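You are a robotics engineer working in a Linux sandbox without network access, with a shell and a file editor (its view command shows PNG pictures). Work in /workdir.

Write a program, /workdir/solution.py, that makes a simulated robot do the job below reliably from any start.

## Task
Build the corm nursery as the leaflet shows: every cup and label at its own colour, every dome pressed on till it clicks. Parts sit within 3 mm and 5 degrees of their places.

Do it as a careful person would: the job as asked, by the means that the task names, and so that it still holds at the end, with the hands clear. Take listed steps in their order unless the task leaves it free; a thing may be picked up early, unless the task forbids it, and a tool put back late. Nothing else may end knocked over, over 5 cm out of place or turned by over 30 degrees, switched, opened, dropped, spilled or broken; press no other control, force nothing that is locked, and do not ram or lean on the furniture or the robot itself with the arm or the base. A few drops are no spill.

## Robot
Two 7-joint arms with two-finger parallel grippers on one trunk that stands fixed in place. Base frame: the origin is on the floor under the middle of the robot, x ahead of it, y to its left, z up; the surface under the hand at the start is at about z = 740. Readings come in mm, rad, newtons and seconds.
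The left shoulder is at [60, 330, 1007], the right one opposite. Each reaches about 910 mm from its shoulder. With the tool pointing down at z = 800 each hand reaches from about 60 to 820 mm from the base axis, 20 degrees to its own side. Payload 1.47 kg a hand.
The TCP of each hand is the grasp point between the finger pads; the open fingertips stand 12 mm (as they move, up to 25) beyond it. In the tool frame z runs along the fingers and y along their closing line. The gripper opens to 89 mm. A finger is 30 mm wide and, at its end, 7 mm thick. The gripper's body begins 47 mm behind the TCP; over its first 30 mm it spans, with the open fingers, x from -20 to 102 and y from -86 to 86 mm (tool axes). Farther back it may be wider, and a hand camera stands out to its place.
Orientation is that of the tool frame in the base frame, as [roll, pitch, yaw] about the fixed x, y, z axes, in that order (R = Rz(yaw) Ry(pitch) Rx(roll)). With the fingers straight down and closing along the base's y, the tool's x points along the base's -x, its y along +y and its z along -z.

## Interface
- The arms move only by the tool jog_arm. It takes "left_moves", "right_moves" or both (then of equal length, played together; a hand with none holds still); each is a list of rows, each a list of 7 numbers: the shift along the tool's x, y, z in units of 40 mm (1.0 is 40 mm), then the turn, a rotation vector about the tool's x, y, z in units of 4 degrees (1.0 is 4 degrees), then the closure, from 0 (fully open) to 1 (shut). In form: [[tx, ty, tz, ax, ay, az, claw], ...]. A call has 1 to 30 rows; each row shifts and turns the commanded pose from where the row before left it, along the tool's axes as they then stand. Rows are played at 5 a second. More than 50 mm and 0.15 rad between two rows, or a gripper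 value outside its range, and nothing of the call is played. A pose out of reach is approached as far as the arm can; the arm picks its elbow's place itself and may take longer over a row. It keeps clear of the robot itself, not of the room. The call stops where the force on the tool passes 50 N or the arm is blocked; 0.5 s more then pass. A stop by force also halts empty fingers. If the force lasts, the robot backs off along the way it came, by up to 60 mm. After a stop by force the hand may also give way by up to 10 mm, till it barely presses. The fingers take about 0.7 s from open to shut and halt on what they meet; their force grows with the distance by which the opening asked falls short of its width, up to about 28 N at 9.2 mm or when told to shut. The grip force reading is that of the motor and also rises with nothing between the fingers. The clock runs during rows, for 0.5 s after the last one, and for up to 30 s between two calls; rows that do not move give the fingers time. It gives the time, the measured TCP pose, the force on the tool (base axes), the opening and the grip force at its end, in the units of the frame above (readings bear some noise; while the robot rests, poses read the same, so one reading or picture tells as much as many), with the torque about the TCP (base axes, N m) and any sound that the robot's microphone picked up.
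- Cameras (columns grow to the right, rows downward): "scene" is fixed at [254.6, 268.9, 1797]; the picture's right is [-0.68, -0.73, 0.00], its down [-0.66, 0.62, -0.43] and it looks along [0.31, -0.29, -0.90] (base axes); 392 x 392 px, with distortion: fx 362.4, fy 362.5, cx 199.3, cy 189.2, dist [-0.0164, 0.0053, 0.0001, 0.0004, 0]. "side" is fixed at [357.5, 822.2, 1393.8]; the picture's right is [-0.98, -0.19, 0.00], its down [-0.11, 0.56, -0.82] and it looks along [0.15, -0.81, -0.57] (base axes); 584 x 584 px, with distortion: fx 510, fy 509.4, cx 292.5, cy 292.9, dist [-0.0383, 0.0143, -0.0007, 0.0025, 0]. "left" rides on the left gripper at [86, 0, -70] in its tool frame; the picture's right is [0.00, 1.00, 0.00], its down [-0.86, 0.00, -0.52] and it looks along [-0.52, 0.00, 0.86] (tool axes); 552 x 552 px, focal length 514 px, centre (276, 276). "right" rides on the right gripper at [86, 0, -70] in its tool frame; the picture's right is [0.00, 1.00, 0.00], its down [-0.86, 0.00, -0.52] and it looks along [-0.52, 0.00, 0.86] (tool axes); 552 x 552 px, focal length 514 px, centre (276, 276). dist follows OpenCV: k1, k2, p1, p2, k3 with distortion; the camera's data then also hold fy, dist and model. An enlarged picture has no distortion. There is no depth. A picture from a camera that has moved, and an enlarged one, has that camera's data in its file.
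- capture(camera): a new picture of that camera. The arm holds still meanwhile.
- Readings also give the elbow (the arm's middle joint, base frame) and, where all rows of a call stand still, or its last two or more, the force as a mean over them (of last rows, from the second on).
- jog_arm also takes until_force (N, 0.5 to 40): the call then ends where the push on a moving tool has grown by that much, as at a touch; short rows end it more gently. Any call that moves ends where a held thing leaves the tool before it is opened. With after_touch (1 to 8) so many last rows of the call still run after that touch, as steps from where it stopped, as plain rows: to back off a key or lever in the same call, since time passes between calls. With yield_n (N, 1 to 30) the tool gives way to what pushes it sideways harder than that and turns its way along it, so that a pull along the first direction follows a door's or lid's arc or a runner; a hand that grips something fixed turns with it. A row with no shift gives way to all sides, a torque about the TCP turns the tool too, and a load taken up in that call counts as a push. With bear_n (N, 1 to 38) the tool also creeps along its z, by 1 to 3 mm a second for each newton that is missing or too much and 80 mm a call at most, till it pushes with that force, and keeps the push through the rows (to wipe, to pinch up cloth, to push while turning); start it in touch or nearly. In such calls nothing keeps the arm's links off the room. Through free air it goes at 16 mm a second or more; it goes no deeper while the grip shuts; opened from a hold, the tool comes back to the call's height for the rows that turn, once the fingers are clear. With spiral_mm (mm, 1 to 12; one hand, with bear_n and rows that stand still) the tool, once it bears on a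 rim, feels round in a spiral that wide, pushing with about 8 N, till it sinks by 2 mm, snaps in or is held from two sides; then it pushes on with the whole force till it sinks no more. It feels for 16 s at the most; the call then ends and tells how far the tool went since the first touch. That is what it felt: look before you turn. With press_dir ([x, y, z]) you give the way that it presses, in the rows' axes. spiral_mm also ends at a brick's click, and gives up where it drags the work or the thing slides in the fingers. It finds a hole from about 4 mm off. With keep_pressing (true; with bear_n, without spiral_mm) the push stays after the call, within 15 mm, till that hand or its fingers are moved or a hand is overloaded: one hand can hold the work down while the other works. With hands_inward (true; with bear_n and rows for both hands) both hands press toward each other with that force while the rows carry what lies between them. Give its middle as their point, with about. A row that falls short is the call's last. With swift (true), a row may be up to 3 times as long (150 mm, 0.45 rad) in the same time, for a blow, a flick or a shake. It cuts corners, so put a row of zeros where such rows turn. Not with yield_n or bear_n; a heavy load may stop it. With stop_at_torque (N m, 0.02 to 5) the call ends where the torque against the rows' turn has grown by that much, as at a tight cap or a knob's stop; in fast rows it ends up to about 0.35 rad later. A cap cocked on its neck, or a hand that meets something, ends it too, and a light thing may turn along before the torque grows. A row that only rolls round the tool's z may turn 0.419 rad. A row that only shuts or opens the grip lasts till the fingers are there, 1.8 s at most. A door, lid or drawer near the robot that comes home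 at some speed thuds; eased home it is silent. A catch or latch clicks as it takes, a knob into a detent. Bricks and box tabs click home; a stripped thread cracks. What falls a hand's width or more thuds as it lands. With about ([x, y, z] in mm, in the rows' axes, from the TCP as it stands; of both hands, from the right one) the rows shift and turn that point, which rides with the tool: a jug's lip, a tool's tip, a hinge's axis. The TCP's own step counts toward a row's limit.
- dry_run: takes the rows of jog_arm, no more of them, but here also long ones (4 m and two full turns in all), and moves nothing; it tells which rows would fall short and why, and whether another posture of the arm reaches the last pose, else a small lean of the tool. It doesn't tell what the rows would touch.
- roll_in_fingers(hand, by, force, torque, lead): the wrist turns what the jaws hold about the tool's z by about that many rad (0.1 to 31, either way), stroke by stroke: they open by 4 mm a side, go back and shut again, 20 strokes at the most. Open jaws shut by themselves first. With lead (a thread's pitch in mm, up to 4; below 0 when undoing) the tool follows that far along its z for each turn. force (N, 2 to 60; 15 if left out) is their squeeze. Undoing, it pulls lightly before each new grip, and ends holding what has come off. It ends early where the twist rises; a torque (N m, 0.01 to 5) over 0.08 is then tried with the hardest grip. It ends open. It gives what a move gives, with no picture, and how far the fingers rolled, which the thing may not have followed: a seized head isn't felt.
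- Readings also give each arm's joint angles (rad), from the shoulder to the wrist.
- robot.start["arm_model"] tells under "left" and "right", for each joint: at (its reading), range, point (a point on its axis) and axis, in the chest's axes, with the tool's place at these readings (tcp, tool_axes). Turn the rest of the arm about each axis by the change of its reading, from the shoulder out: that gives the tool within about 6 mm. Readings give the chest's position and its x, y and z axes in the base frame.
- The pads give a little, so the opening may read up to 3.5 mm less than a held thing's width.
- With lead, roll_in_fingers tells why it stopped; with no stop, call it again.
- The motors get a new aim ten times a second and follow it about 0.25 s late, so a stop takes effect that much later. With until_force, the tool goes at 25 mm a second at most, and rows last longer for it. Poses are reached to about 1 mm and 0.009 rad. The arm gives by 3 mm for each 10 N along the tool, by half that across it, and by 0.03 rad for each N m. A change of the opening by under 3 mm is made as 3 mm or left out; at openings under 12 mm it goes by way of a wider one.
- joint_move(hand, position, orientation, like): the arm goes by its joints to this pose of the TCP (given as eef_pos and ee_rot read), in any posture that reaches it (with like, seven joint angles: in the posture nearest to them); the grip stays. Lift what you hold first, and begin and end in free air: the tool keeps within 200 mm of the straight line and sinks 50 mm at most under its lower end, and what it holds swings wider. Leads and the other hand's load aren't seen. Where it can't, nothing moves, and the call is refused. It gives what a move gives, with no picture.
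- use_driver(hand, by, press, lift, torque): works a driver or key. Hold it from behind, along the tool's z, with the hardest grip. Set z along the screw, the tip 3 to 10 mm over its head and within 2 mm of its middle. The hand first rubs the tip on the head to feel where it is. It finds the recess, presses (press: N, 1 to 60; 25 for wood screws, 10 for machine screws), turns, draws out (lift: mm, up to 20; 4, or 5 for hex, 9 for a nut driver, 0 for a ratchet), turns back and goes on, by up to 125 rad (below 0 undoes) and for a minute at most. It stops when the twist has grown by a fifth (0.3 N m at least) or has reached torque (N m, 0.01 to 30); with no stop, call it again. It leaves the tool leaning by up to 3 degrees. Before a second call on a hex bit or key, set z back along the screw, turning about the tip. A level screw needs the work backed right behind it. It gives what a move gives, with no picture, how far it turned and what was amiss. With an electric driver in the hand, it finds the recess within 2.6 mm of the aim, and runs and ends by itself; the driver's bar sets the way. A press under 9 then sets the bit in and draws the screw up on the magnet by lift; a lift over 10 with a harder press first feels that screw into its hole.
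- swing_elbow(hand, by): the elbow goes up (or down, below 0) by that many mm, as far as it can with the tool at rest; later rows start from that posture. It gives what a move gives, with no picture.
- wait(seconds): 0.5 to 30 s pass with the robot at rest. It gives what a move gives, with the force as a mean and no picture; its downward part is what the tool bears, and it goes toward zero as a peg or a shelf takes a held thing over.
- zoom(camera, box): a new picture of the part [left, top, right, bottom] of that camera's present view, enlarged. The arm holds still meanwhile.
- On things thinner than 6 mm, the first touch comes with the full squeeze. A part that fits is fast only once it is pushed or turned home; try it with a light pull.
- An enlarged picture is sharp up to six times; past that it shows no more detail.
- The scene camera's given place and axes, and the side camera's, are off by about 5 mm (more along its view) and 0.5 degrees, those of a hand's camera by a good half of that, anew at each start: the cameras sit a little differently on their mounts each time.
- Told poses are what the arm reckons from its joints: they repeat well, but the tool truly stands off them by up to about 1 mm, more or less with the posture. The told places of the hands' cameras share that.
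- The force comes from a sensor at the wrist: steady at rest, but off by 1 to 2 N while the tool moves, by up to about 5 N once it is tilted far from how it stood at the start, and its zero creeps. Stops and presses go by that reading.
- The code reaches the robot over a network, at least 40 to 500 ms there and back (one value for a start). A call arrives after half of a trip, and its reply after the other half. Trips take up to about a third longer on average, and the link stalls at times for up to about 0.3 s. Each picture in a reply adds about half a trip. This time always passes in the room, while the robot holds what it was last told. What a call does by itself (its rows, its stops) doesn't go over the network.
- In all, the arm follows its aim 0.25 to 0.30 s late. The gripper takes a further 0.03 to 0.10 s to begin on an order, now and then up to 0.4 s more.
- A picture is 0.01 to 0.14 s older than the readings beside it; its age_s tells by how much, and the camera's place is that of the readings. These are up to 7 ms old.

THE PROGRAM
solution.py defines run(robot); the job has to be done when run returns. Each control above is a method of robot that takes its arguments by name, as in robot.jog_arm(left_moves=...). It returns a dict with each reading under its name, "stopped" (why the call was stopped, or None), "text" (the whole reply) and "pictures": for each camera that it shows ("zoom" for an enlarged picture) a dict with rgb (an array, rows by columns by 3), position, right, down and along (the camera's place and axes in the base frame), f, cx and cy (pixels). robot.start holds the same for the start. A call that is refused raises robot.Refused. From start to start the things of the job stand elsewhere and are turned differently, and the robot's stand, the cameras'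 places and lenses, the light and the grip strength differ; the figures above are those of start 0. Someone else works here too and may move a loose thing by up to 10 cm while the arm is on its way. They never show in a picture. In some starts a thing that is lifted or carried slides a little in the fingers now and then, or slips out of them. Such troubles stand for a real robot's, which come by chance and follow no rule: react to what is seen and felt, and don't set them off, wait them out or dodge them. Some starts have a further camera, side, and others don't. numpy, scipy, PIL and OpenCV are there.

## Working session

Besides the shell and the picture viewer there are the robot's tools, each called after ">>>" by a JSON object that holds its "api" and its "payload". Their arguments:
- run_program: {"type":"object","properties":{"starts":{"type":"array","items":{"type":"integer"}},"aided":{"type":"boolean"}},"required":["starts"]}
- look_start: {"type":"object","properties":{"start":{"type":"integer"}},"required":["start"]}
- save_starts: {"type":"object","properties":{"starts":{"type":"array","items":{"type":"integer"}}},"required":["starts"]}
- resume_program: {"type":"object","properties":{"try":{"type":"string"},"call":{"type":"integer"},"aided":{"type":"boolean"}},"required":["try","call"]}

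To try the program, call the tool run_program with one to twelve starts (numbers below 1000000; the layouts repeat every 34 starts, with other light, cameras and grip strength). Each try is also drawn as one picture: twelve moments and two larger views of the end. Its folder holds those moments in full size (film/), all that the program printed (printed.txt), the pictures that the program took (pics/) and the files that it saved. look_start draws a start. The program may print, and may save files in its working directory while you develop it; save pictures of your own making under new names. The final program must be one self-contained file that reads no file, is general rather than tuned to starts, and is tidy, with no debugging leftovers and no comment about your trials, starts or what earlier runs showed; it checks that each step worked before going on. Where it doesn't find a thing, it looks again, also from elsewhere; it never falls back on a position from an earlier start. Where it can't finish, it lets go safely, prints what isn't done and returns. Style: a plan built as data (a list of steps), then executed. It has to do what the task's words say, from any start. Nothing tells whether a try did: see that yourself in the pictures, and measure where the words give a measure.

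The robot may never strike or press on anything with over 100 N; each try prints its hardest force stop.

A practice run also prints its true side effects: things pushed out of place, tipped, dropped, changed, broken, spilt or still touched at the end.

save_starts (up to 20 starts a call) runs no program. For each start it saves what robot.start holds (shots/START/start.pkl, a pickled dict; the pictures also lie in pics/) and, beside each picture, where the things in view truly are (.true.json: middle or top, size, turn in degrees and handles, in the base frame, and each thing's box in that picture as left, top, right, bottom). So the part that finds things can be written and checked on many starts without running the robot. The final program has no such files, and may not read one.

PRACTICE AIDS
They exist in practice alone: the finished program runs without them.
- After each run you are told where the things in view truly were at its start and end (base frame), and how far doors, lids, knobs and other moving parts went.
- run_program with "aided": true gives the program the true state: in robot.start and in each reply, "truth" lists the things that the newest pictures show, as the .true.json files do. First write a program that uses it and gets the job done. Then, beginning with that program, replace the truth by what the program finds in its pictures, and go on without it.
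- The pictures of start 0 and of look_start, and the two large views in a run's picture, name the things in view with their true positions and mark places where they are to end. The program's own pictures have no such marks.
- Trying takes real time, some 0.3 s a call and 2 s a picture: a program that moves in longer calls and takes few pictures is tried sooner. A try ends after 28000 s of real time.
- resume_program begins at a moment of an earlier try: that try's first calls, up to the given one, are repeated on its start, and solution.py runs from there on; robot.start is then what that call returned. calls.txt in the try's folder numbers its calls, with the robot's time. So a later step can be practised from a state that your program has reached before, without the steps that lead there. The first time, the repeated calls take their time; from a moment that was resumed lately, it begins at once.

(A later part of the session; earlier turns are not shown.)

```bash
cd /workdir && cat src/c_shapes.py src/d_vision.py
```

```text
# ---------------------------------------------------------------- the parts' shapes
# A shape is a list of solids and marks. Its origin is the middle of the part's foot.


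def circle(centre, radius, gap):
    count = max(12, int(2 * np.pi * radius / gap))
    a = np.arange(count) * 2 * np.pi / count
    return (centre + radius * np.c_[np.cos(a), np.sin(a), 0 * a]), np.c_[-np.sin(a), np.cos(a), 0 * a]


def line(start, end, gap):
    count = max(3, int(np.linalg.norm(end - start) / gap))
    share = (np.arange(count)[:, None] + 1.0) / (count + 1)
    return start + share * (end - start), np.tile(unit(end - start), (count, 1))


def box_points(low, high, gap):
    steps = [np.linspace(a, b, int(np.ceil((b - a) / gap)) + 1) for a, b in zip(low, high)]
    points = np.stack(np.meshgrid(*steps), -1).reshape(-1, 3)
    return points[((points == low) | (points == high)).any(1)]


class Lathe:
    """A solid of revolution from (radius, height) corners; rims names those that show as circles."""

    def __init__(self, corners, rims, at=(0, 0, 0), opaque=True):
        self.corners, self.rims, self.at, self.opaque = np.array(corners, float), rims, vec(*at), opaque

    def skin(self):
        return np.vstack([circle(self.at + UP * height, radius, 6.0)[0] for radius, height in self.corners])

    def edges(self, eye, gap):
        found = [circle(self.at + UP * self.corners[i, 1], self.corners[i, 0], gap) for i in self.rims]
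        eye = eye - self.at
        slopes = np.diff(self.corners, axis=0)
        for i in set(range(1, len(slopes))) - set(self.rims):
            points, tangents = circle(UP * self.corners[i, 1], self.corners[i, 0], gap)
            outward, height = (np.cross(tangents, UP) * (eye - points)).sum(1), eye[2] - self.corners[i, 1]
            below, above = (dz * outward - dr * height > 0 for dr, dz in slopes[i - 1:i + 1])
            found.append((self.at + points[below != above], tangents[below != above]))
        for (r0, z0), (r1, z1) in zip(self.corners, self.corners[1:]):
            if z1 - z0 < 2.0:
                continue
            cosine = (r0 + (r1 - r0) / (z1 - z0) * (eye[2] - z0)) / max(np.hypot(*eye[:2]), 1e-6)
            for sign in (-1, 1) if abs(cosine) < 0.9 else ():
                a = np.arctan2(eye[1], eye[0]) + sign * np.arccos(cosine)
                out = vec(np.cos(a), np.sin(a), 0)
                found.append(line(self.at + r0 * out + z0 * UP, self.at + r1 * out + z1 * UP, gap))
        return found

    def hides(self, points, eye):
        hidden = np.zeros(len(points), bool)
        if not self.opaque:
            return hidden
        start, way = points - self.at, unit(eye - points)
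        radii, heights = self.corners.T
        middle = UP * heights.mean() - start
        nearest = (middle * way).sum(1)
        size = np.hypot(radii.max(), np.abs(heights - heights.mean()).max())
        near = np.flatnonzero(np.linalg.norm(middle - nearest[:, None] * way, axis=1) < size)
        steps = np.maximum(nearest[near, None] - size, 0.6) + np.linspace(0, 2 * size, 50)
        probe = start[near, None] + steps[..., None] * way[near, None]
        radius = np.interp(probe[..., 2], heights + 1e-6 * np.arange(len(heights)), radii, left=0, right=0)
        hidden[near] = (np.hypot(probe[..., 0], probe[..., 1]) < radius - 0.15).any(1)
        return hidden


class Block:
    """A box between two corners."""

    def __init__(self, low, high, shows=True):
        self.low, self.high, self.shows = np.minimum(vec(*low), high), np.maximum(vec(*low), high), shows

    def skin(self):
        return box_points(self.low, self.high, 14.0)

    def edges(self, eye, gap):
        found = []
        for axis in range(3) if self.shows else ():
            for first, second in ((0, 0), (0, 1), (1, 0), (1, 1)):
                start = np.where(np.roll([0, first, second], axis), self.high, self.low)
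                end = start.copy()
                end[axis] = self.high[axis]
                found.append(line(start, end, gap))
        return found

    def hides(self, points, eye):
        way = eye - points + 1e-9
        a, b = (self.low + 0.05 - points) / way, (self.high - 0.05 - points) / way
        enter, leave = np.minimum(a, b).max(1), np.maximum(a, b).min(1)
        return (enter < leave) & (leave > 0) & (enter < 1)


class Marks:
    """Circles (x, y, z, radius) and rectangles (x, y, z, half length, half width, corner) on level faces."""

    def __init__(self, circles=(), rectangles=()):
        self.circles, self.rectangles = circles, rectangles

    def skin(self):
        return np.zeros((0, 3))

    def edges(self, eye, gap):
        found = [circle(vec(x, y, z), radius, gap) for x, y, z, radius in self.circles]
        for x, y, z, a, b, corner in self.rectangles:
            for s in (-1, 1):
                found.append(line(vec(x - a + corner, y + s * b, z), vec(x + a - corner, y + s * b, z), gap))
                found.append(line(vec(x + s * a, y - b + corner, z), vec(x + s * a, y + b - corner, z), gap))
        return found

    def hides(self, points, eye):
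        return np.zeros(len(points), bool)


PEGS = [(x, y) for x in (-121.0, 121.0) for y in (-54.0, 54.0)]
RINGS = {"white": [(x, -36.0) for x in (-50.0, 20.0, 90.0)], "purple": [(x, 36.0) for x in (-50.0, 20.0, 90.0)]}
SOCKETS = {"white": (-103.0, -27.5), "purple": (-103.0, 27.5)}
STAND_SLOTS = [(0.0, y, 8.0) for y in (-30.0, 30.0)]
HANDLE = -15.0
CAPPED = "capped cup"  # a cup that has left its ring with its dome clicked on
BASE_FLOOR, LEG_SHOULDER, DECK_PLATE, CUP_FLANGE, CUP_STEP, KNOB_TOP = 6.0, 31.0, 4.0, 28.0, 41.0, 55.0

SHAPES = {
    "base": [Marks(rectangles=[(0, 0, 15.5, 142.2, 75.2, 13), (0, 0, 15.5, 139, 72, 11), (0, 0, 1, 141.6, 74.6, 13)]),
             Block((-141.5, -74.5, 0), (141.5, 74.5, 5.9), shows=False),
             *[Lathe([(4, 6), (4, 18.3), (2.3, 20)], (0, 1, 2), (x, y, 0)) for x, y in PEGS]],
    "leg": [Lathe([(8, 0), (8, 31), (3.8, 31), (3.8, 37.5), (1.9, 40)], (0, 1, 2, 3, 4))],
    "deck": [Marks([(x, y, 4, r) for row in RINGS.values() for x, y in row for r in (22.2, 28.5)]
                   + [(x, y, 4, 4.4) for x, y in PEGS],
                   [(0, 0, 4, 132, 66, 0)] + [(x, y, 24, a, b, 0) for x, y in SOCKETS.values()
                                              for a, b in ((9.5, 5), (7.8, 3.3))]),
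             Block((-132, -66, 0), (132, 66, 4), shows=False),
             Block((HANDLE - 10, -5, 4), (HANDLE + 10, 5, 28), shows=False),
             *[Block((x - 9.5, y - 5, 4), (x + 9.5, y + 5, 24), shows=False) for x, y in SOCKETS.values()]],
    "cup": [Lathe([(17, 0), (20.3, 27), (25, 27), (25, 41), (22, 41), (22, 47.5), (20.7, 49), (19.5, 49)],
                  (0, 2, 3, 5, 7))],
    "dome": [Lathe([(7.9, 43), (7.9, 53.5), (7, 55)], (0, 2)),
             Lathe([(25, 0), (25, 27), (24.2, 32.7), (21.8, 37.6), (18.2, 40.9), (14, 42)], (0,), opaque=False)],
    "label": [Block((-4.5, -1.2, 0), (4.5, 1.2, 2.5), shows=False), Block((-6, -1.5, 2.5), (6, 1.5, 50)),
              Block((-21.8, -1.5, 50.2), (21.8, 1.5, 78))],
    "stand": [Marks(rectangles=[(0, 0, 7.5, 18, 50, 3)]),
              *[Block((-9.5, y - 5, 8), (9.5, y + 5, 28), shows=False) for _, y, _ in STAND_SLOTS]],
}
SHAPES["peg"] = [Lathe([(4, 0), (4, 12.3), (2.3, 14)], (0, 1, 2))]
SHAPES["dull dome"] = [Lathe(solid.corners, solid.rims) for solid in SHAPES["dome"]]
SHAPES[CAPPED] = [Lathe([*SHAPES["cup"][0].corners[:3], *SHAPES["dome"][1].corners + (0, CUP_STEP)], (0, 2, 3)),
                  Lathe(SHAPES["dome"][0].corners + (0, CUP_STEP), (0, 2))]
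SHAPES["frame"] = SHAPES["base"][:2] + [Lathe(SHAPES["leg"][0].corners, (0, 1, 2, 3, 4), (x, y, BASE_FLOOR))
                                        for x, y in PEGS]

# Room that each part takes: (x, y, half length, half width, rounding, height).
ROOM = {
    "base": [(0, 0, 142, 75, 0, 6), *[(0, y, 140, 0, 2, 16) for y in (-73, 73)],
             *[(x, 0, 0, 73, 2, 16) for x in (-140, 140)], *[(x, y, 0, 0, 4, 20) for x, y in PEGS]],
    "leg": [(0, 0, 0, 0, 8, 40)],
    "deck": [(0, 0, 132, 66, 0, 4), (HANDLE, 0, 10, 5, 0, 28), *[(x, y, 9.5, 5, 0, 24) for x, y in SOCKETS.values()]],
    "cup": [(0, 0, 0, 0, 25, 49), (0, 0, 0, 0, 18, 72)],
    "dome": [(0, 0, 0, 0, 25, 42), (0, 0, 0, 0, 8, 56)],
    CAPPED: [(0, 0, 0, 0, 25, 83), (0, 0, 0, 0, 8, 97)],
    "label": [(0, 0, 22, 2, 0, 78)],
    "stand": [(0, 0, 18, 50, 0, 8), *[(0, y, 9.5, 5, 0, 30) for y in (-30, 30)]],
}


@dataclass(eq=False)
class Thing(Pose):
    kind: str = None
    colour: str = None
    match: float = 0.0
    stray: bool = False

    @property
    def shape(self):
        return SHAPES[self.kind]

    @property
    def sort(self):
        return self.kind, self.colour

    @property
    def made_of(self):
        return [("cup", self.colour), ("dome", None)] if self.kind == CAPPED else [self.sort]

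    @property
    def skin(self):
        """Points all over the thing."""
        return self.point(np.vstack([solid.skin() for solid in self.shape]))

    @property
    def lowest(self):
        return self.skin[:, 2].min()


@dataclass(eq=False)
class Fingers(Thing):
    opening: float = FULL_OPENING

    @property
    def shape(self):
        inner, tip = self.opening / 2 - 1.0, tip_depth(self.opening)
        return [Block((-17, s * inner, tip - 55), (17, s * (inner + 20), tip + 3), shows=False) for s in (-1, 1)]


# ---------------------------------------------------------------- pictures and model fitting

FEWEST_POINTS = 14


def sample(image, pixels, border=cv2.BORDER_REPLICATE):
    """Reads an image at a table of (column, row) places."""
    grid = (pixels - 0.5).astype(np.float32)
    return cv2.remap(image, grid[..., 0], grid[..., 1], cv2.INTER_LINEAR, borderMode=border)


def mount_pose(error):
    """The camera in the tool's frame, given its mount's three shifts and three turns."""
    return CAMERA.carry(Pose(error[:3], Rotation.from_rotvec(np.radians(error[3:])).as_matrix()))


class View:
    """A hand camera's picture, with the pose that the hand had."""

    def __init__(self, picture, hand, mount_error):
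        self.hand, self.f, self.centre = hand, picture["f"], vec(picture["cx"], picture["cy"])
        self.size = vec(*picture["rgb"].shape[1::-1])
        self.light = np.log(picture["rgb"].astype(np.float32) + 16.0)
        self.grey = self.light.mean(2)
        self.slopes, self.shades, self.greenness, self.bright = {}, None, None, None
        self.set_mount(mount_error)
        self.free = 1 - self.cover(hand.point(finger.skin()) for finger in hand.shape)

    def set_mount(self, error):
        camera = self.hand.carry(mount_pose(error))
        self.eye, self.axes = camera.place, camera.axes

    def project(self, points):
        seen = (points - self.eye) @ self.axes
        return self.centre + self.f * seen[..., :2] / np.maximum(seen[..., 2:], 1.0)

    def cover(self, clouds):
        """A mask of the pixels within the hull of any of the clouds of points."""
        mask = np.zeros(self.grey.shape, np.float32)
        for points in clouds:
            pixels = np.clip(self.project(points), -3000, 3000).astype(np.int32)
            cv2.fillConvexPoly(mask, cv2.convexHull(pixels), 1.0)
        return mask

    def pixels_per_mm(self, point):
        return self.f / max((point - self.eye) @ self.axes[:, 2], 30.0)

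    def shows(self, points, others=(), border=3.0):
        """Which of the points are in the picture and hidden by neither the fingers nor the others."""
        pixels = self.project(points)
        seen = ((pixels > border) & (pixels < self.size - border)).all(1)
        for thing in (self.hand, *others):
            local, eye = thing.local(points), thing.local(self.eye)
            for solid in thing.shape:
                seen[seen] = ~solid.hides(local[seen], eye)
        return seen

    def mean_at(self, image, points, others=()):
        """The image's mean over those of the points that are in view."""
        seen = self.shows(points, others)
        return sample(image, self.project(points[seen])[None])[0].mean(0) if seen.any() else 0 * image[0, 0]

    def edge_strength(self, pixels, normals, blur):
        """How strong an edge runs across the normals, in units of the picture's usual slope."""
        if blur not in self.slopes:
            soft = cv2.GaussianBlur(self.light, (0, 0), blur)
            du, dv = cv2.Scharr(soft, cv2.CV_32F, 1, 0) / 32, cv2.Scharr(soft, cv2.CV_32F, 0, 1) / 32
            tensor = np.dstack([(du * du).sum(2), (du * dv).sum(2), (dv * dv).sum(2)])
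            self.slopes[blur] = tensor / max(np.median(tensor[..., 0] + tensor[..., 2]), 2e-5 / blur ** 2)
        uu, uv, vv = np.moveaxis(sample(self.slopes[blur], pixels, cv2.BORDER_CONSTANT), -1, 0)
        u, v = normals[..., 0], normals[..., 1]
        across = u * u * uu + 2 * u * v * uv + v * v * vv
        return np.sqrt(np.maximum(across - 3 * (uu + vv - across), 0))

    def nearest_edges(self, points, normals, reach):
        """For each point, the place and the strength of the best edge within reach along its normal."""
        offsets = np.arange(-reach - 0.25, reach + 0.3, 0.25)
        pixels = self.project(points)
        strength = self.edge_strength(pixels[:, None] + offsets[:, None] * normals[:, None], normals[:, None], 1.2)
        peaks = strength[:, 1:-1] * (strength[:, 1:-1] >= strength[:, :-2]) * (strength[:, 1:-1] > strength[:, 2:])
        best = np.argmax(peaks / (peaks + 4.0) * np.exp(-(offsets[1:-1] / reach) ** 2), 1)
        return pixels + offsets[1 + best, None] * normals, peaks[np.arange(len(best)), best]

    def outline(self, thing, others=(), gap=4.0, most=2000):
        """Points on the thing's visible edges, in its own frame, and the edges' normals in the picture."""
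        eye = thing.local(self.eye)
        edges = [e for solid in thing.shape for e in solid.edges(eye, gap / self.pixels_per_mm(thing.place))]
        local, tangents = (np.vstack(part) for part in zip(*edges))
        seen = np.flatnonzero(self.shows(thing.point(local), (thing, *others)))
        seen = seen[np.linspace(0, len(seen) - 1, min(len(seen), most)).astype(int)]
        local, tangents = local[seen], tangents[seen]
        along = self.project(thing.point(local + 0.1 * tangents)) - self.project(thing.point(local))
        return local, unit(along + 1e-9)[:, ::-1] * (1, -1)


def shifted(thing, change, frame, pivot):
    """The thing moved by three shifts and three turns (about pivot), given in frame."""
    swing = Rotation.from_rotvec(frame @ np.radians(change[3:])).as_matrix()
    return replace(thing, place=pivot + swing @ (thing.place - pivot) + frame @ change[:3], axes=swing @ thing.axes)


def sweep(views, thing, spans, others=(), frame=np.eye(3), pivot=None, step=1.5):
    """Tries the thing on a grid of poses, as wide as the six spans, and gives the best of them."""
    pivot = thing.place if pivot is None else pivot
    outlines = [(view, *view.outline(thing, others, gap=max(6.0, 1.5 * step), most=260 // len(views))) for view in views]
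    count = sum(len(local) for _, local, _ in outlines)
    if count < FEWEST_POINTS:
        return replace(thing, match=0.0)
    lever = np.mean(np.linalg.norm(thing.point(np.vstack([local for _, local, _ in outlines])) - pivot, axis=1))
    travel = np.array(spans, float) * views[0].pixels_per_mm(pivot) * np.repeat([1.0, np.radians(lever)], 3)
    while np.prod(2 * np.ceil(travel / step) + 1) > 9000:
        step *= 1.15
    axes = [np.linspace(-span, span, int(2 * np.ceil(t / step) + 1)) for span, t in zip(spans, travel)]
    changes = np.stack(np.meshgrid(*axes, indexing="ij"), -1).reshape(-1, 6)
    swings = Rotation.from_rotvec(np.radians(changes[:, 3:]) @ frame.T).as_matrix().transpose(0, 2, 1)
    score = np.zeros(len(changes))
    for view, local, normals in (outline for outline in outlines if len(outline[1])):
        points = pivot + (thing.point(local) - pivot) @ swings + (changes[:, :3] @ frame.T)[:, None]
        strength = view.edge_strength(view.project(points), normals, max(1.0, round(step * 1.2) / 2))
        score += (strength / (strength + 4.0)).sum(1) / count
    return replace(shifted(thing, changes[np.argmax(score)], frame, pivot), match=float(score.max()))


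def settle(views, thing, play, others=(), frame=np.eye(3), pivot=None):
    """Draws the thing's edges onto those in the pictures, within the play of its six freedoms.

    The result's match is the share of its visible edges that the pictures bear out.
    """
    pivot = thing.place if pivot is None else pivot
    stiffness = 4.0 / np.maximum(np.array(play, float), 1e-4) ** 2
    change, now = np.zeros(6), thing
    for reach in (6.0, 4.0, 3.0, 2.0, 2.0):
        outlines = [(view, *view.outline(now, others)) for view in views]
        if sum(len(local) for _, local, _ in outlines) < FEWEST_POINTS:
            return replace(thing, match=0.0)
        edges = [(view, local, normals, *view.nearest_edges(now.point(local), normals, reach))
                 for view, local, normals in outlines if len(local)]
        for _ in range(4):
            normal, pull, borne = np.diag(stiffness), -stiffness * change, []
            for view, local, normals, aims, found in edges:
                points = now.point(local)
                pixels = view.project(points)
                miss = ((aims - pixels) * normals).sum(1)
                slope = np.stack([((view.project(points + 0.01 * a) - pixels) * normals).sum(1) / 0.01 for a in frame.T], 1)
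                jacobian = np.c_[slope, np.radians(np.cross((points - pivot) @ frame - change[:3], slope))]
                weight = found ** 2 / (found ** 2 + 9.0) / (1 + (3 * miss / reach) ** 2) ** 2
                normal, pull = normal + jacobian.T @ (jacobian * weight[:, None]), pull + jacobian.T @ (weight * miss)
                borne.extend((found > 2.0) & (np.abs(miss) < 1.5))
            change = change + np.linalg.solve(normal, pull)
            now = shifted(thing, change, frame, pivot)
    return replace(now, match=float(np.mean(borne)))


def locate(views, thing, reach, swing=0.0, others=()):
    """Finds a thing that has at most been pushed by reach and turned by swing from where it is thought to be."""
    rough = sweep(views, thing, (reach, reach, 0, 0, 0, swing), others)
    return settle(views, rough, (3, 3, 0, 0, 0, min(swing, 3)), others)


def measure_mount(views, deck):
    """The error of a camera's mount, from the deck as it shows in pictures from several sides."""
    seen = []
    for view in views:
        fit = sweep([view], deck, (9, 9, 0, 0, 0, 3))
        for _ in range(2):
            fit = settle([view], fit, (8, 8, 8, 1.5, 1.5, 2))
        if fit.match > 0.5:
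            seen.append((view.hand, Pose(view.eye, view.axes).relate(fit)))
    if len(seen) < 3:
        raise Trouble("the deck doesn't show well enough to measure the camera's mount")

    def misses(values):
        truly = Pose(vec(*values[6:8], deck.place[2]), turn(UP, values[8]))
        terms = [values[:3] / (2, 2, 4), values[3:6] / 0.4]
        for hand, fit in seen:
            miss = truly.relate(hand.carry(mount_pose(values[:6])).carry(fit))
            terms += [miss.place / 0.5, np.degrees(Rotation.from_matrix(miss.axes).as_rotvec()) / (0.15, 0.1, 0.08)]
        return np.concatenate(terms)

    return least_squares(misses, np.r_[np.zeros(6), deck.place[:2], deck.yaw], loss="soft_l1", f_scale=2.0).x[:6]
```

```bash
cd /workdir && cat src/e_find.py
```

```text
# ---------------------------------------------------------------- finding things on the table

MAP_CORNER, MAP_CELL, MAP_SHAPE = vec(170, -660), 2.0, (400, 660)
WOOD_TINT = vec(-0.26, -0.27)
COLOURS = ("wood", "green", "purple", "white")


def ramp(value, none, full):
    return np.clip((value - none) / (full - none), 0, 1)


def wood_tint(views):
    """The table's colour in these pictures, as (green less red, blue less green)."""
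    tints = np.vstack([np.diff(view.light[:360:4, ::4].reshape(-1, 3)) for view in views])
    tint = np.median(tints[tints.sum(1) < np.percentile(tints.sum(1), 60)], axis=0)
    return np.median(tints[np.linalg.norm(tints - tint, axis=1) < 0.12], axis=0)


def sort_colours(view, tint):
    """Tells for each pixel how much it is each of COLOURS (white stands for all greys), how green and how bright."""
    a, b = np.moveaxis(np.diff(cv2.GaussianBlur(view.light, (0, 0), 0.8)) - tint + WOOD_TINT, -1, 0)
    green = ramp(a, 0.10, 0.20) * ramp(b, 0.02, -0.04)
    purple = ramp(b, 0.17, 0.29) * ramp(a, -0.02, -0.10)
    wood = ramp(a + b, -0.22, -0.34) * ramp(a, 0.0, -0.08)
    view.shades = np.dstack([wood, green, purple, np.clip(1 - wood - green - purple, 0, 1)]).astype(np.float32)
    view.greenness, view.bright = a, view.grey - np.average(view.grey, weights=wood + 1e-3)


def map_cells(points):
    """The rows and the columns of the map's cells under the points."""
    return tuple(np.clip(np.round((points[..., :2] - MAP_CORNER) / MAP_CELL).astype(int), 0, np.array(MAP_SHAPE) - 1).T)


def flatten(view, image, height):
    """The image laid onto the table's map at this height, and how far it shows each cell."""
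    to_camera = view.axes.T @ np.array([(0, MAP_CELL, 0), (MAP_CELL, 0, 0), vec(*MAP_CORNER, height) - view.eye]).T
    lens = np.array([[view.f, 0, view.centre[0] - 0.5], [0, view.f, view.centre[1] - 0.5], [0, 0, 1]])
    return [cv2.warpPerspective(layer.astype(np.float32), lens @ to_camera, MAP_SHAPE[::-1],
                                flags=cv2.INTER_LINEAR | cv2.WARP_INVERSE_MAP) for layer in (image, view.free)]


def stencil(reach, yaw=0.0):
    """The x and y of the map's cells round a thing turned by yaw, in the thing's frame."""
    steps = np.arange(-int(reach / MAP_CELL), int(reach / MAP_CELL) + 1) * MAP_CELL
    x, y = np.meshgrid(steps, steps, indexing="ij")
    c, s = np.cos(np.radians(yaw)), np.sin(np.radians(yaw))
    return c * x + s * y, c * y - s * x


def mean_under(image, mask):
    return cv2.filter2D(image, -1, (mask / mask.sum()).astype(np.float32), borderType=cv2.BORDER_CONSTANT)


def ring_mean(image, inner, outer):
    radius = np.hypot(*stencil(outer))
    return mean_under(image, (radius >= inner) & (radius <= outer))


def summits(score, least, spacing):
    """The x and y of the score's peaks, best first."""
    size = 2 * int(spacing / MAP_CELL) + 1
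    score = cv2.GaussianBlur(score, (0, 0), 0.7)
    cells = np.argwhere((score >= cv2.dilate(score, np.ones((size, size)))) & (score > least))
    return [MAP_CORNER + MAP_CELL * cell for cell in sorted(cells, key=lambda c: -score[tuple(c)])[:14]]


def best_pose(kind, score_at, yaws):
    """The thing at the place and yaw where score_at(yaw) peaks."""
    best = None
    for yaw in yaws:
        score = score_at(yaw)
        cell = np.unravel_index(np.argmax(score), MAP_SHAPE)
        if best is None or score[cell] > best.match:
            place = vec(*(MAP_CORNER + MAP_CELL * vec(*cell)), TABLE)
            best = Thing(place, turn(UP, yaw), kind, match=float(score[cell]))
    return best


def find_green_plate(kind, wood, green):
    _, _, half_x, half_y, _, _ = ROOM[kind][0]

    def score_at(yaw):
        x, y = stencil(np.hypot(half_x, half_y) + 16, yaw)
        outside = np.maximum(np.abs(x) - half_x, np.abs(y) - half_y)
        return mean_under(green, outside < 0) + mean_under(wood - green, (outside > 4) & (outside < 14)) - 1
    return best_pose(kind, score_at, np.arange(0, 180, 4))


def find_deck(wood, purple, grey):
    def score_at(yaw):
        x, y = stencil(150, yaw)
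        near = {colour: np.min([np.hypot(x - a, y - b) for a, b in row], 0) for colour, row in RINGS.items()}
        plate = (np.abs(x) < 130) & (np.abs(y) < 64) & (near["white"] > 23) & (near["purple"] > 30)
        return (mean_under(purple, np.abs(near["purple"] - 25) < 3) + mean_under(grey, plate)
                - mean_under(grey, near["white"] < 16)) / 2
    return best_pose("deck", score_at, np.arange(0, 360, 4))


def round_candidates(view):
    """Places in one picture where a cup, a dome or a leg may stand."""
    flat, seen = flatten(view, view.shades, TABLE + 46)
    wood, _, purple, grey = np.moveaxis(flat * seen[..., None], -1, 0).copy()
    filled = ring_mean(seen - wood, 6, 17)
    for colour, rim in (("purple", purple), ("white", grey)):
        score = ring_mean(rim, 20, 24) + filled - 1 - 0.5 * ring_mean(rim, 29, 33)
        yield from (Thing(vec(*at, TABLE), kind="cup", colour=colour) for at in summits(score, 0.5, 20))
    flat, seen = flatten(view, view.shades[..., 1].copy(), TABLE + 51)
    score = ring_mean(flat * seen, 0, 7) - 2 * ring_mean(flat * seen, 14, 20)
    yield from (Thing(vec(*at, TABLE), kind="dome") for at in summits(score, 0.4, 15))
    flat, seen = flatten(view, np.dstack([view.grey, view.shades[..., 0]]), TABLE + 17)
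    light, wood = np.moveaxis(flat, -1, 0).copy()
    around = ring_mean(light * seen, 16, 22) / (ring_mean(seen, 16, 22) + 1e-3)
    score = (around - ring_mean(light, 0, 6)) * ring_mean(1 - wood, 0, 6) * (ring_mean(seen, 0, 8) > 0.99)
    score *= ring_mean(wood * seen + 1 - seen, 16, 26) > 0.35
    yield from (Thing(vec(*at, TABLE), kind="leg") for at in summits(score, 0.12, 12))



def mosaic(views, height):
    """The colours of the whole table as they lie at this height, one map for each of COLOURS."""
    total, count = np.zeros(MAP_SHAPE + (4,), np.float32), np.zeros(MAP_SHAPE, np.float32)
    for view in views:
        flat, seen = flatten(view, view.shades, height)
        total += flat * seen[..., None]
        count += seen
    return np.moveaxis(total / np.maximum(count, 1)[..., None], -1, 0).copy()


def corners(thing, margin=0.0):
    """For each block of the room that the thing takes, points round its foot and its top."""
    out = circle(np.zeros(3), 1.0, 1.0)[0]
    return [thing.point(np.vstack([vec(x, y, z) + np.sign(out + 1e-9) * (half_x, half_y, 0) + (rounding + margin) * out
                                   for z in (0, top)]))
            for x, y, half_x, half_y, rounding, top in ROOM[thing.kind]]


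def band(thing, inner, outer, height):
    """Points in a flat ring round the thing's axis."""
    return thing.point(np.vstack([circle(UP * height, radius, 2.0)[0] for radius in np.linspace(inner, outer, 4)]))


def likeness(view, thing):
    """How far the thing's colours and grain in the picture are those of its kind, from 0 to 1."""
    grain = np.abs(view.grey - cv2.GaussianBlur(view.grey, (0, 0), 2.5 * view.pixels_per_mm(thing.place)))
    if thing.kind == "cup":
        rim = view.mean_at(view.shades, band(thing, 21, 24, 43))[COLOURS.index(thing.colour)]
        soil = band(thing, 6, 16, 45)
        if thing.colour == "purple":
            return ramp(rim, 0.3, 0.7) * ramp(view.mean_at(view.shades, soil)[2], 0.4, 0.15)
        return ramp(rim, 0.3, 0.7) * ramp(view.mean_at(grain, soil), 0.055, 0.095)
    if thing.kind == "dome":
        knob = band(thing, 1, 5.5, 55)
        return ramp(view.mean_at(view.shades, knob)[1], 0.4, 0.8) * ramp(view.mean_at(grain, knob), 0.09, 0.045)
    if thing.kind == "leg":
        body = np.vstack([band(thing, 1, 6, height) for height in (8, 18, 28)])
        darkness = view.mean_at(view.grey, band(thing, 13, 22, 0), [thing]) - view.mean_at(view.grey, body)
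        return ramp(darkness, 0.1, 0.35) * ramp(view.mean_at(view.shades, body)[3], 0.5, 0.85)
    if thing.kind == "label":
        edge = thing.point(line(vec(-21, 0, 77), vec(21, 0, 77), 2.0)[0])
        return ramp(view.mean_at(view.shades, edge)[COLOURS.index(thing.colour)], 0.2, 0.6)
    return 1.0


def stands_free(view, thing):
    """How far a round thing has bare table round it, from 0 to 1."""
    radius = ROOM[thing.kind][0][4]
    return ramp(view.mean_at(view.shades, band(thing, radius + 5, radius + 14, 0), [thing])[0], 0.35, 0.85)


def confirm(views, thing, reach, swing=0.0, tests=(likeness,), others=()):
    """The thing as it best fits the views; its match is the mean over those that show it well."""
    seen = np.array([view.shows(np.vstack(corners(thing))).mean() for view in views])
    views = [view for view, share in zip(views, seen) if share > 0.85 * seen.max()]
    if not views:
        return replace(thing, match=0.0)
    fits = [locate([view], thing, reach, swing, others) for view in views]
    best = max(fits, key=lambda fit: fit.match)
    marks = [fit.match * np.prod([test(view, fit) for test in tests]) if fit.match > 0.3 and apart(fit, best) < 5 else 0
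             for view, fit in zip(views, fits)]
    return replace(best, match=float(np.mean(marks) + max(marks)) / 2)


def apart(thing, other):
    return np.linalg.norm((thing.place - other.place)[:2])


def covers(thing, other, margin):
    """Whether the other stands within the margin round the thing's foot."""
    _, _, half_x, half_y, rounding, _ = ROOM[thing.kind][0]
    return np.linalg.norm(np.maximum(np.abs(thing.local(other.place)[:2]) - (half_x, half_y), 0)) < rounding + margin


def find_round_parts(views, wanted, taken):
    """Up to as many of each (kind, colour) as are wanted, standing on the table beside the taken things."""
    tried = []
    for guess in (guess for view in views for guess in round_candidates(view)):
        known = any(old.sort == guess.sort and apart(old, guess) < 6 for old in tried)
        if wanted[guess.sort] and not known and not any(covers(thing, guess, 3) for thing in taken):
            tried.append(guess)
    found = []
    fits = [confirm(views, guess, 5, tests=(likeness, stands_free)) for guess in tried]
    for fit in sorted(fits, key=lambda fit: -fit.match - 0.3 * (fit.kind == "cup" and fit.match > 0.5)):
        alike = sum(old.sort == fit.sort for old in found)
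        crowded = any(covers(old, fit, ROOM[fit.kind][0][4] - 5) for old in found)
        if fit.match > (0.3 if fit.kind == "dome" else 0.42) and alike < wanted[fit.sort] and not crowded:
            found.append(fit)
    return found


def find_labels(views, stand, colours_wanted):
    """The labels of these colours that stand in the stand, no two in one slot."""
    fits = []
    for colour in colours_wanted:
        slots = [stand.carry(Thing(vec(*slot), kind="label", colour=colour)) for slot in STAND_SLOTS]
        fits.append(max((confirm(views, slot, 4, 3) for slot in slots), key=lambda fit: fit.match))
    return [fit for fit in fits
            if fit.match > 0.25 and not any(apart(fit, other) < 10 and other.match > fit.match for other in fits)]


def strange_pixels(view, things):
    """Where the picture shows neither the table nor one of the things."""
    known = view.cover(points for thing in things for points in corners(thing, 5.0))
    return cv2.morphologyEx((view.shades[..., 0] < 0.5) * (1 - known), cv2.MORPH_CLOSE, np.ones((13, 13), np.uint8))


def find_backdrop(view, things):
    """Where the picture shows something that is too big to be a part."""
    _, labels, boxes, _ = cv2.connectedComponentsWithStats(strange_pixels(view, things).astype(np.uint8))
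    big = np.r_[False, boxes[1:, 2:4].max(1) > 110]
    return cv2.dilate(big[labels].astype(np.float32), np.ones((9, 9)))


def find_clutter(views, things):
    """The map's cells where something else than the known things hides the table."""
    strange, bare = np.zeros(MAP_SHAPE, bool), np.zeros(MAP_SHAPE, bool)
    for view in views:
        flat, seen = flatten(view, np.dstack([view.shades[..., 0], strange_pixels(view, things)]), TABLE)
        bare |= (seen > 0.99) & (flat[..., 0] - flat[..., 1] > 0.5)
        strange |= (seen > 0.99) & (flat[..., 1] > 0.5)
    return cv2.morphologyEx((strange & ~bare).astype(np.uint8), cv2.MORPH_OPEN, np.ones((4, 4), np.uint8))


# ---------------------------------------------------------------- finding a part that has fallen

# The patch of colour by which a part is told: its height over the part's foot, its radius, and how low it can lie.
PATCH = {"leg": (17, 7, 7), "cup": (26, 20, 22), "dome": (24, 20, 20), "label": (60, 16, 2), "deck": (4, 40, 4),
         CAPPED: (42, 20, 22)}


def look_alikes(things, kind, colour):
    """Clouds of points round whatever else shows the colour of this part's patch."""
    for thing in things:
        if thing.kind == "deck" and colour:
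            for x, y in RINGS[colour]:
                rims = [circle(vec(x, y, DECK_PLATE), radius, radius / 3)[0] for radius in (20, 30)]
                yield from thing.point(np.stack([*rims, *np.roll(rims, 1, axis=1)], 1))
            yield corners(thing, 3.0)[2 + list(SOCKETS).index(colour)]
        elif thing.kind not in ("base", "deck") and (colour != "purple" or thing.colour == colour):
            yield from corners(thing, 3.0) * ((kind, thing.kind) != ("dome", "cup"))


def patch_evidence(view, things, kind, colour):
    """For each pixel, how much it has the colour of the part's patch, and whether it can tell at all."""
    def cover(*kinds):
        return view.cover(points for thing in things if thing.kind in kinds for points in corners(thing, 3.0))

    told = 1 - view.cover(look_alikes(things, kind, colour))
    if kind == "dome":
        nursery, plate = cover("deck", "cup"), cover("deck") > cover("cup", "dome")
        tinge = ramp(view.greenness - np.median(view.greenness[plate]), 0.025, 0.06) if plate.any() else 0.0
        shown = np.where(nursery, tinge, 1 - view.shades[..., 0])
        told *= 1 - cover("base") * view.shades[..., 1]
    elif colour == "purple":
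        shown = view.shades[..., 2]
    elif colour == "white":
        shown = view.shades[..., 3] * ramp(view.bright - 0.45 * cover("deck"), -0.15, 0.15)
    else:
        shown = view.shades[..., 3] * ramp(view.bright, -0.1, -0.35)
    return np.dstack([shown * told, told])


def find_patches(views, evidence, kind, floor, ceiling):
    """Marks and places in space, between the floor's and the ceiling's heights, where the views agree on the part's colour."""
    _, radius, lowest = PATCH[kind]
    best, heights = np.zeros(MAP_SHAPE, np.float32), np.zeros(MAP_SHAPE)
    for height in TABLE + np.arange(lowest, 160, 3):
        flats = [flatten(view, layer, height) for view, layer in zip(views, evidence)]
        total = sum(flat * seen[..., None] for flat, seen in flats)
        shown, told = np.moveaxis(cv2.GaussianBlur(total, (0, 0), 0.6 * radius / MAP_CELL), -1, 0)
        score = (shown / (told + 0.6) - 3e-4 * (height - floor)) * (floor + lowest <= height) * (height < ceiling)
        heights[score > best], best = height, np.maximum(best, score)
    return [(float(best[map_cells(at)]), vec(*at, heights[map_cells(at)])) for at in summits(best, 0.12, 24)]


def attitudes(kind):
    """Ways in which a part may lie, some 15 degrees apart."""
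    if kind == "label":
        tipped = [turn((1, 0, 0), roll) for roll in (0, 30, 60, 75, 90, 110)] + [turn((0, 1, 0), pitch) for pitch in (71, 90)]
        return [turn(UP, yaw) @ axes for yaw in range(0, 360, 15) for axes in tipped]
    return [turn(UP, yaw) @ turn((0, 1, 0), lean) for lean in range(0, 121 if kind == "leg" else 181, 15)
            for yaw in np.linspace(0, 360, max(1, round(24 * np.sin(np.radians(lean)))), endpoint=False)]


def refit(views, thing, others, reach):
    """Fits the thing in all its freedoms, from a pose that is good to about the reach."""
    round_part = thing.kind not in ("label", "deck")
    swing = reach * (0.7 if thing.kind == "deck" else 2.0)
    for freedoms in (sweep, settle, settle):
        thing = freedoms(views, thing, (reach, reach, reach, swing, swing, swing * (not round_part)), others,
                         thing.axes, thing.point((0, 0, PATCH[thing.kind][0])))
    if round_part and thing.lean > 0.1:
        thing = replace(thing, axes=turn(UP, heading(thing.axes[:, 2])) @ turn((0, 1, 0), thing.lean))
    return thing


def exposure(views, thing, others):
    """The share of the thing's edges that the others leave in view."""
    shown, whole = (sum(len(view.outline(thing, hiding)[0]) for view in views) for hiding in (others, ()))
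    return shown / max(whole, 1)


def coincide(part, other):
    """Whether two finds are one and the same part."""
    first, second = (thing.point(UP * PATCH[thing.kind][0]) for thing in (part, other))
    return part.colour == other.colour and np.linalg.norm(first - second) < 1.3 * PATCH[part.kind][1]


def colour_of(views, part, others):
    """Whether a cup or a label, however it lies, is purple or white."""
    if part.kind == "label":
        points = part.point(box_points((-4, 0, 6), (4, 0, 74), 4.0))
    else:
        points = np.vstack([band(part, radius, radius, height) for radius, height in ((19, 12), (25, 31), (25, 37))])
        others = [*others, part]
    return "purple" if np.median([view.mean_at(view.shades, points, others)[2] for view in views]) > 0.25 else "white"


def find_pose(views, rough, others):
    """How a part lies, from pictures of it from several sides and the rough place of its patch."""
    if rough.kind == "deck":
        ways = [rough.axes @ turn(UP, yaw) @ turn((0, 1, 0), pitch) @ turn((1, 0, 0), roll)
                for yaw in (-5, 0, 5) for pitch in range(-21, 22, 7) for roll in range(-36, 37, 9)]
    else:
        ways = attitudes(rough.kind)
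    guesses = [replace(rough, place=rough.place - axes[:, 2] * PATCH[rough.kind][0], axes=axes) for axes in ways]
    reach, frame = min(PATCH[rough.kind][1] + 3, 20), np.diag([1.0, 1.0, 3.0])
    tried = [sweep(views, guess.moved(UP * max(TABLE - guess.lowest, 0)), (reach, reach, reach / 4, 0, 0, 0), others, frame,
                   step=4.0) for guess in guesses]
    fits = [refit(views, guess, others, 4) for guess in sorted(tried, key=lambda guess: -guess.match)[:10]]
    fits = [fit for fit in fits if fit.lowest > TABLE - 4 and exposure(views, fit, others) > 0.45]
    best = max(fits, key=lambda fit: fit.match, default=replace(rough, match=0.0))
    return replace(best, axes=turn(UP, best.yaw) if best.lean < 3 else best.axes, stray=True,
                   colour=rough.colour and colour_of(views, best, others))
```

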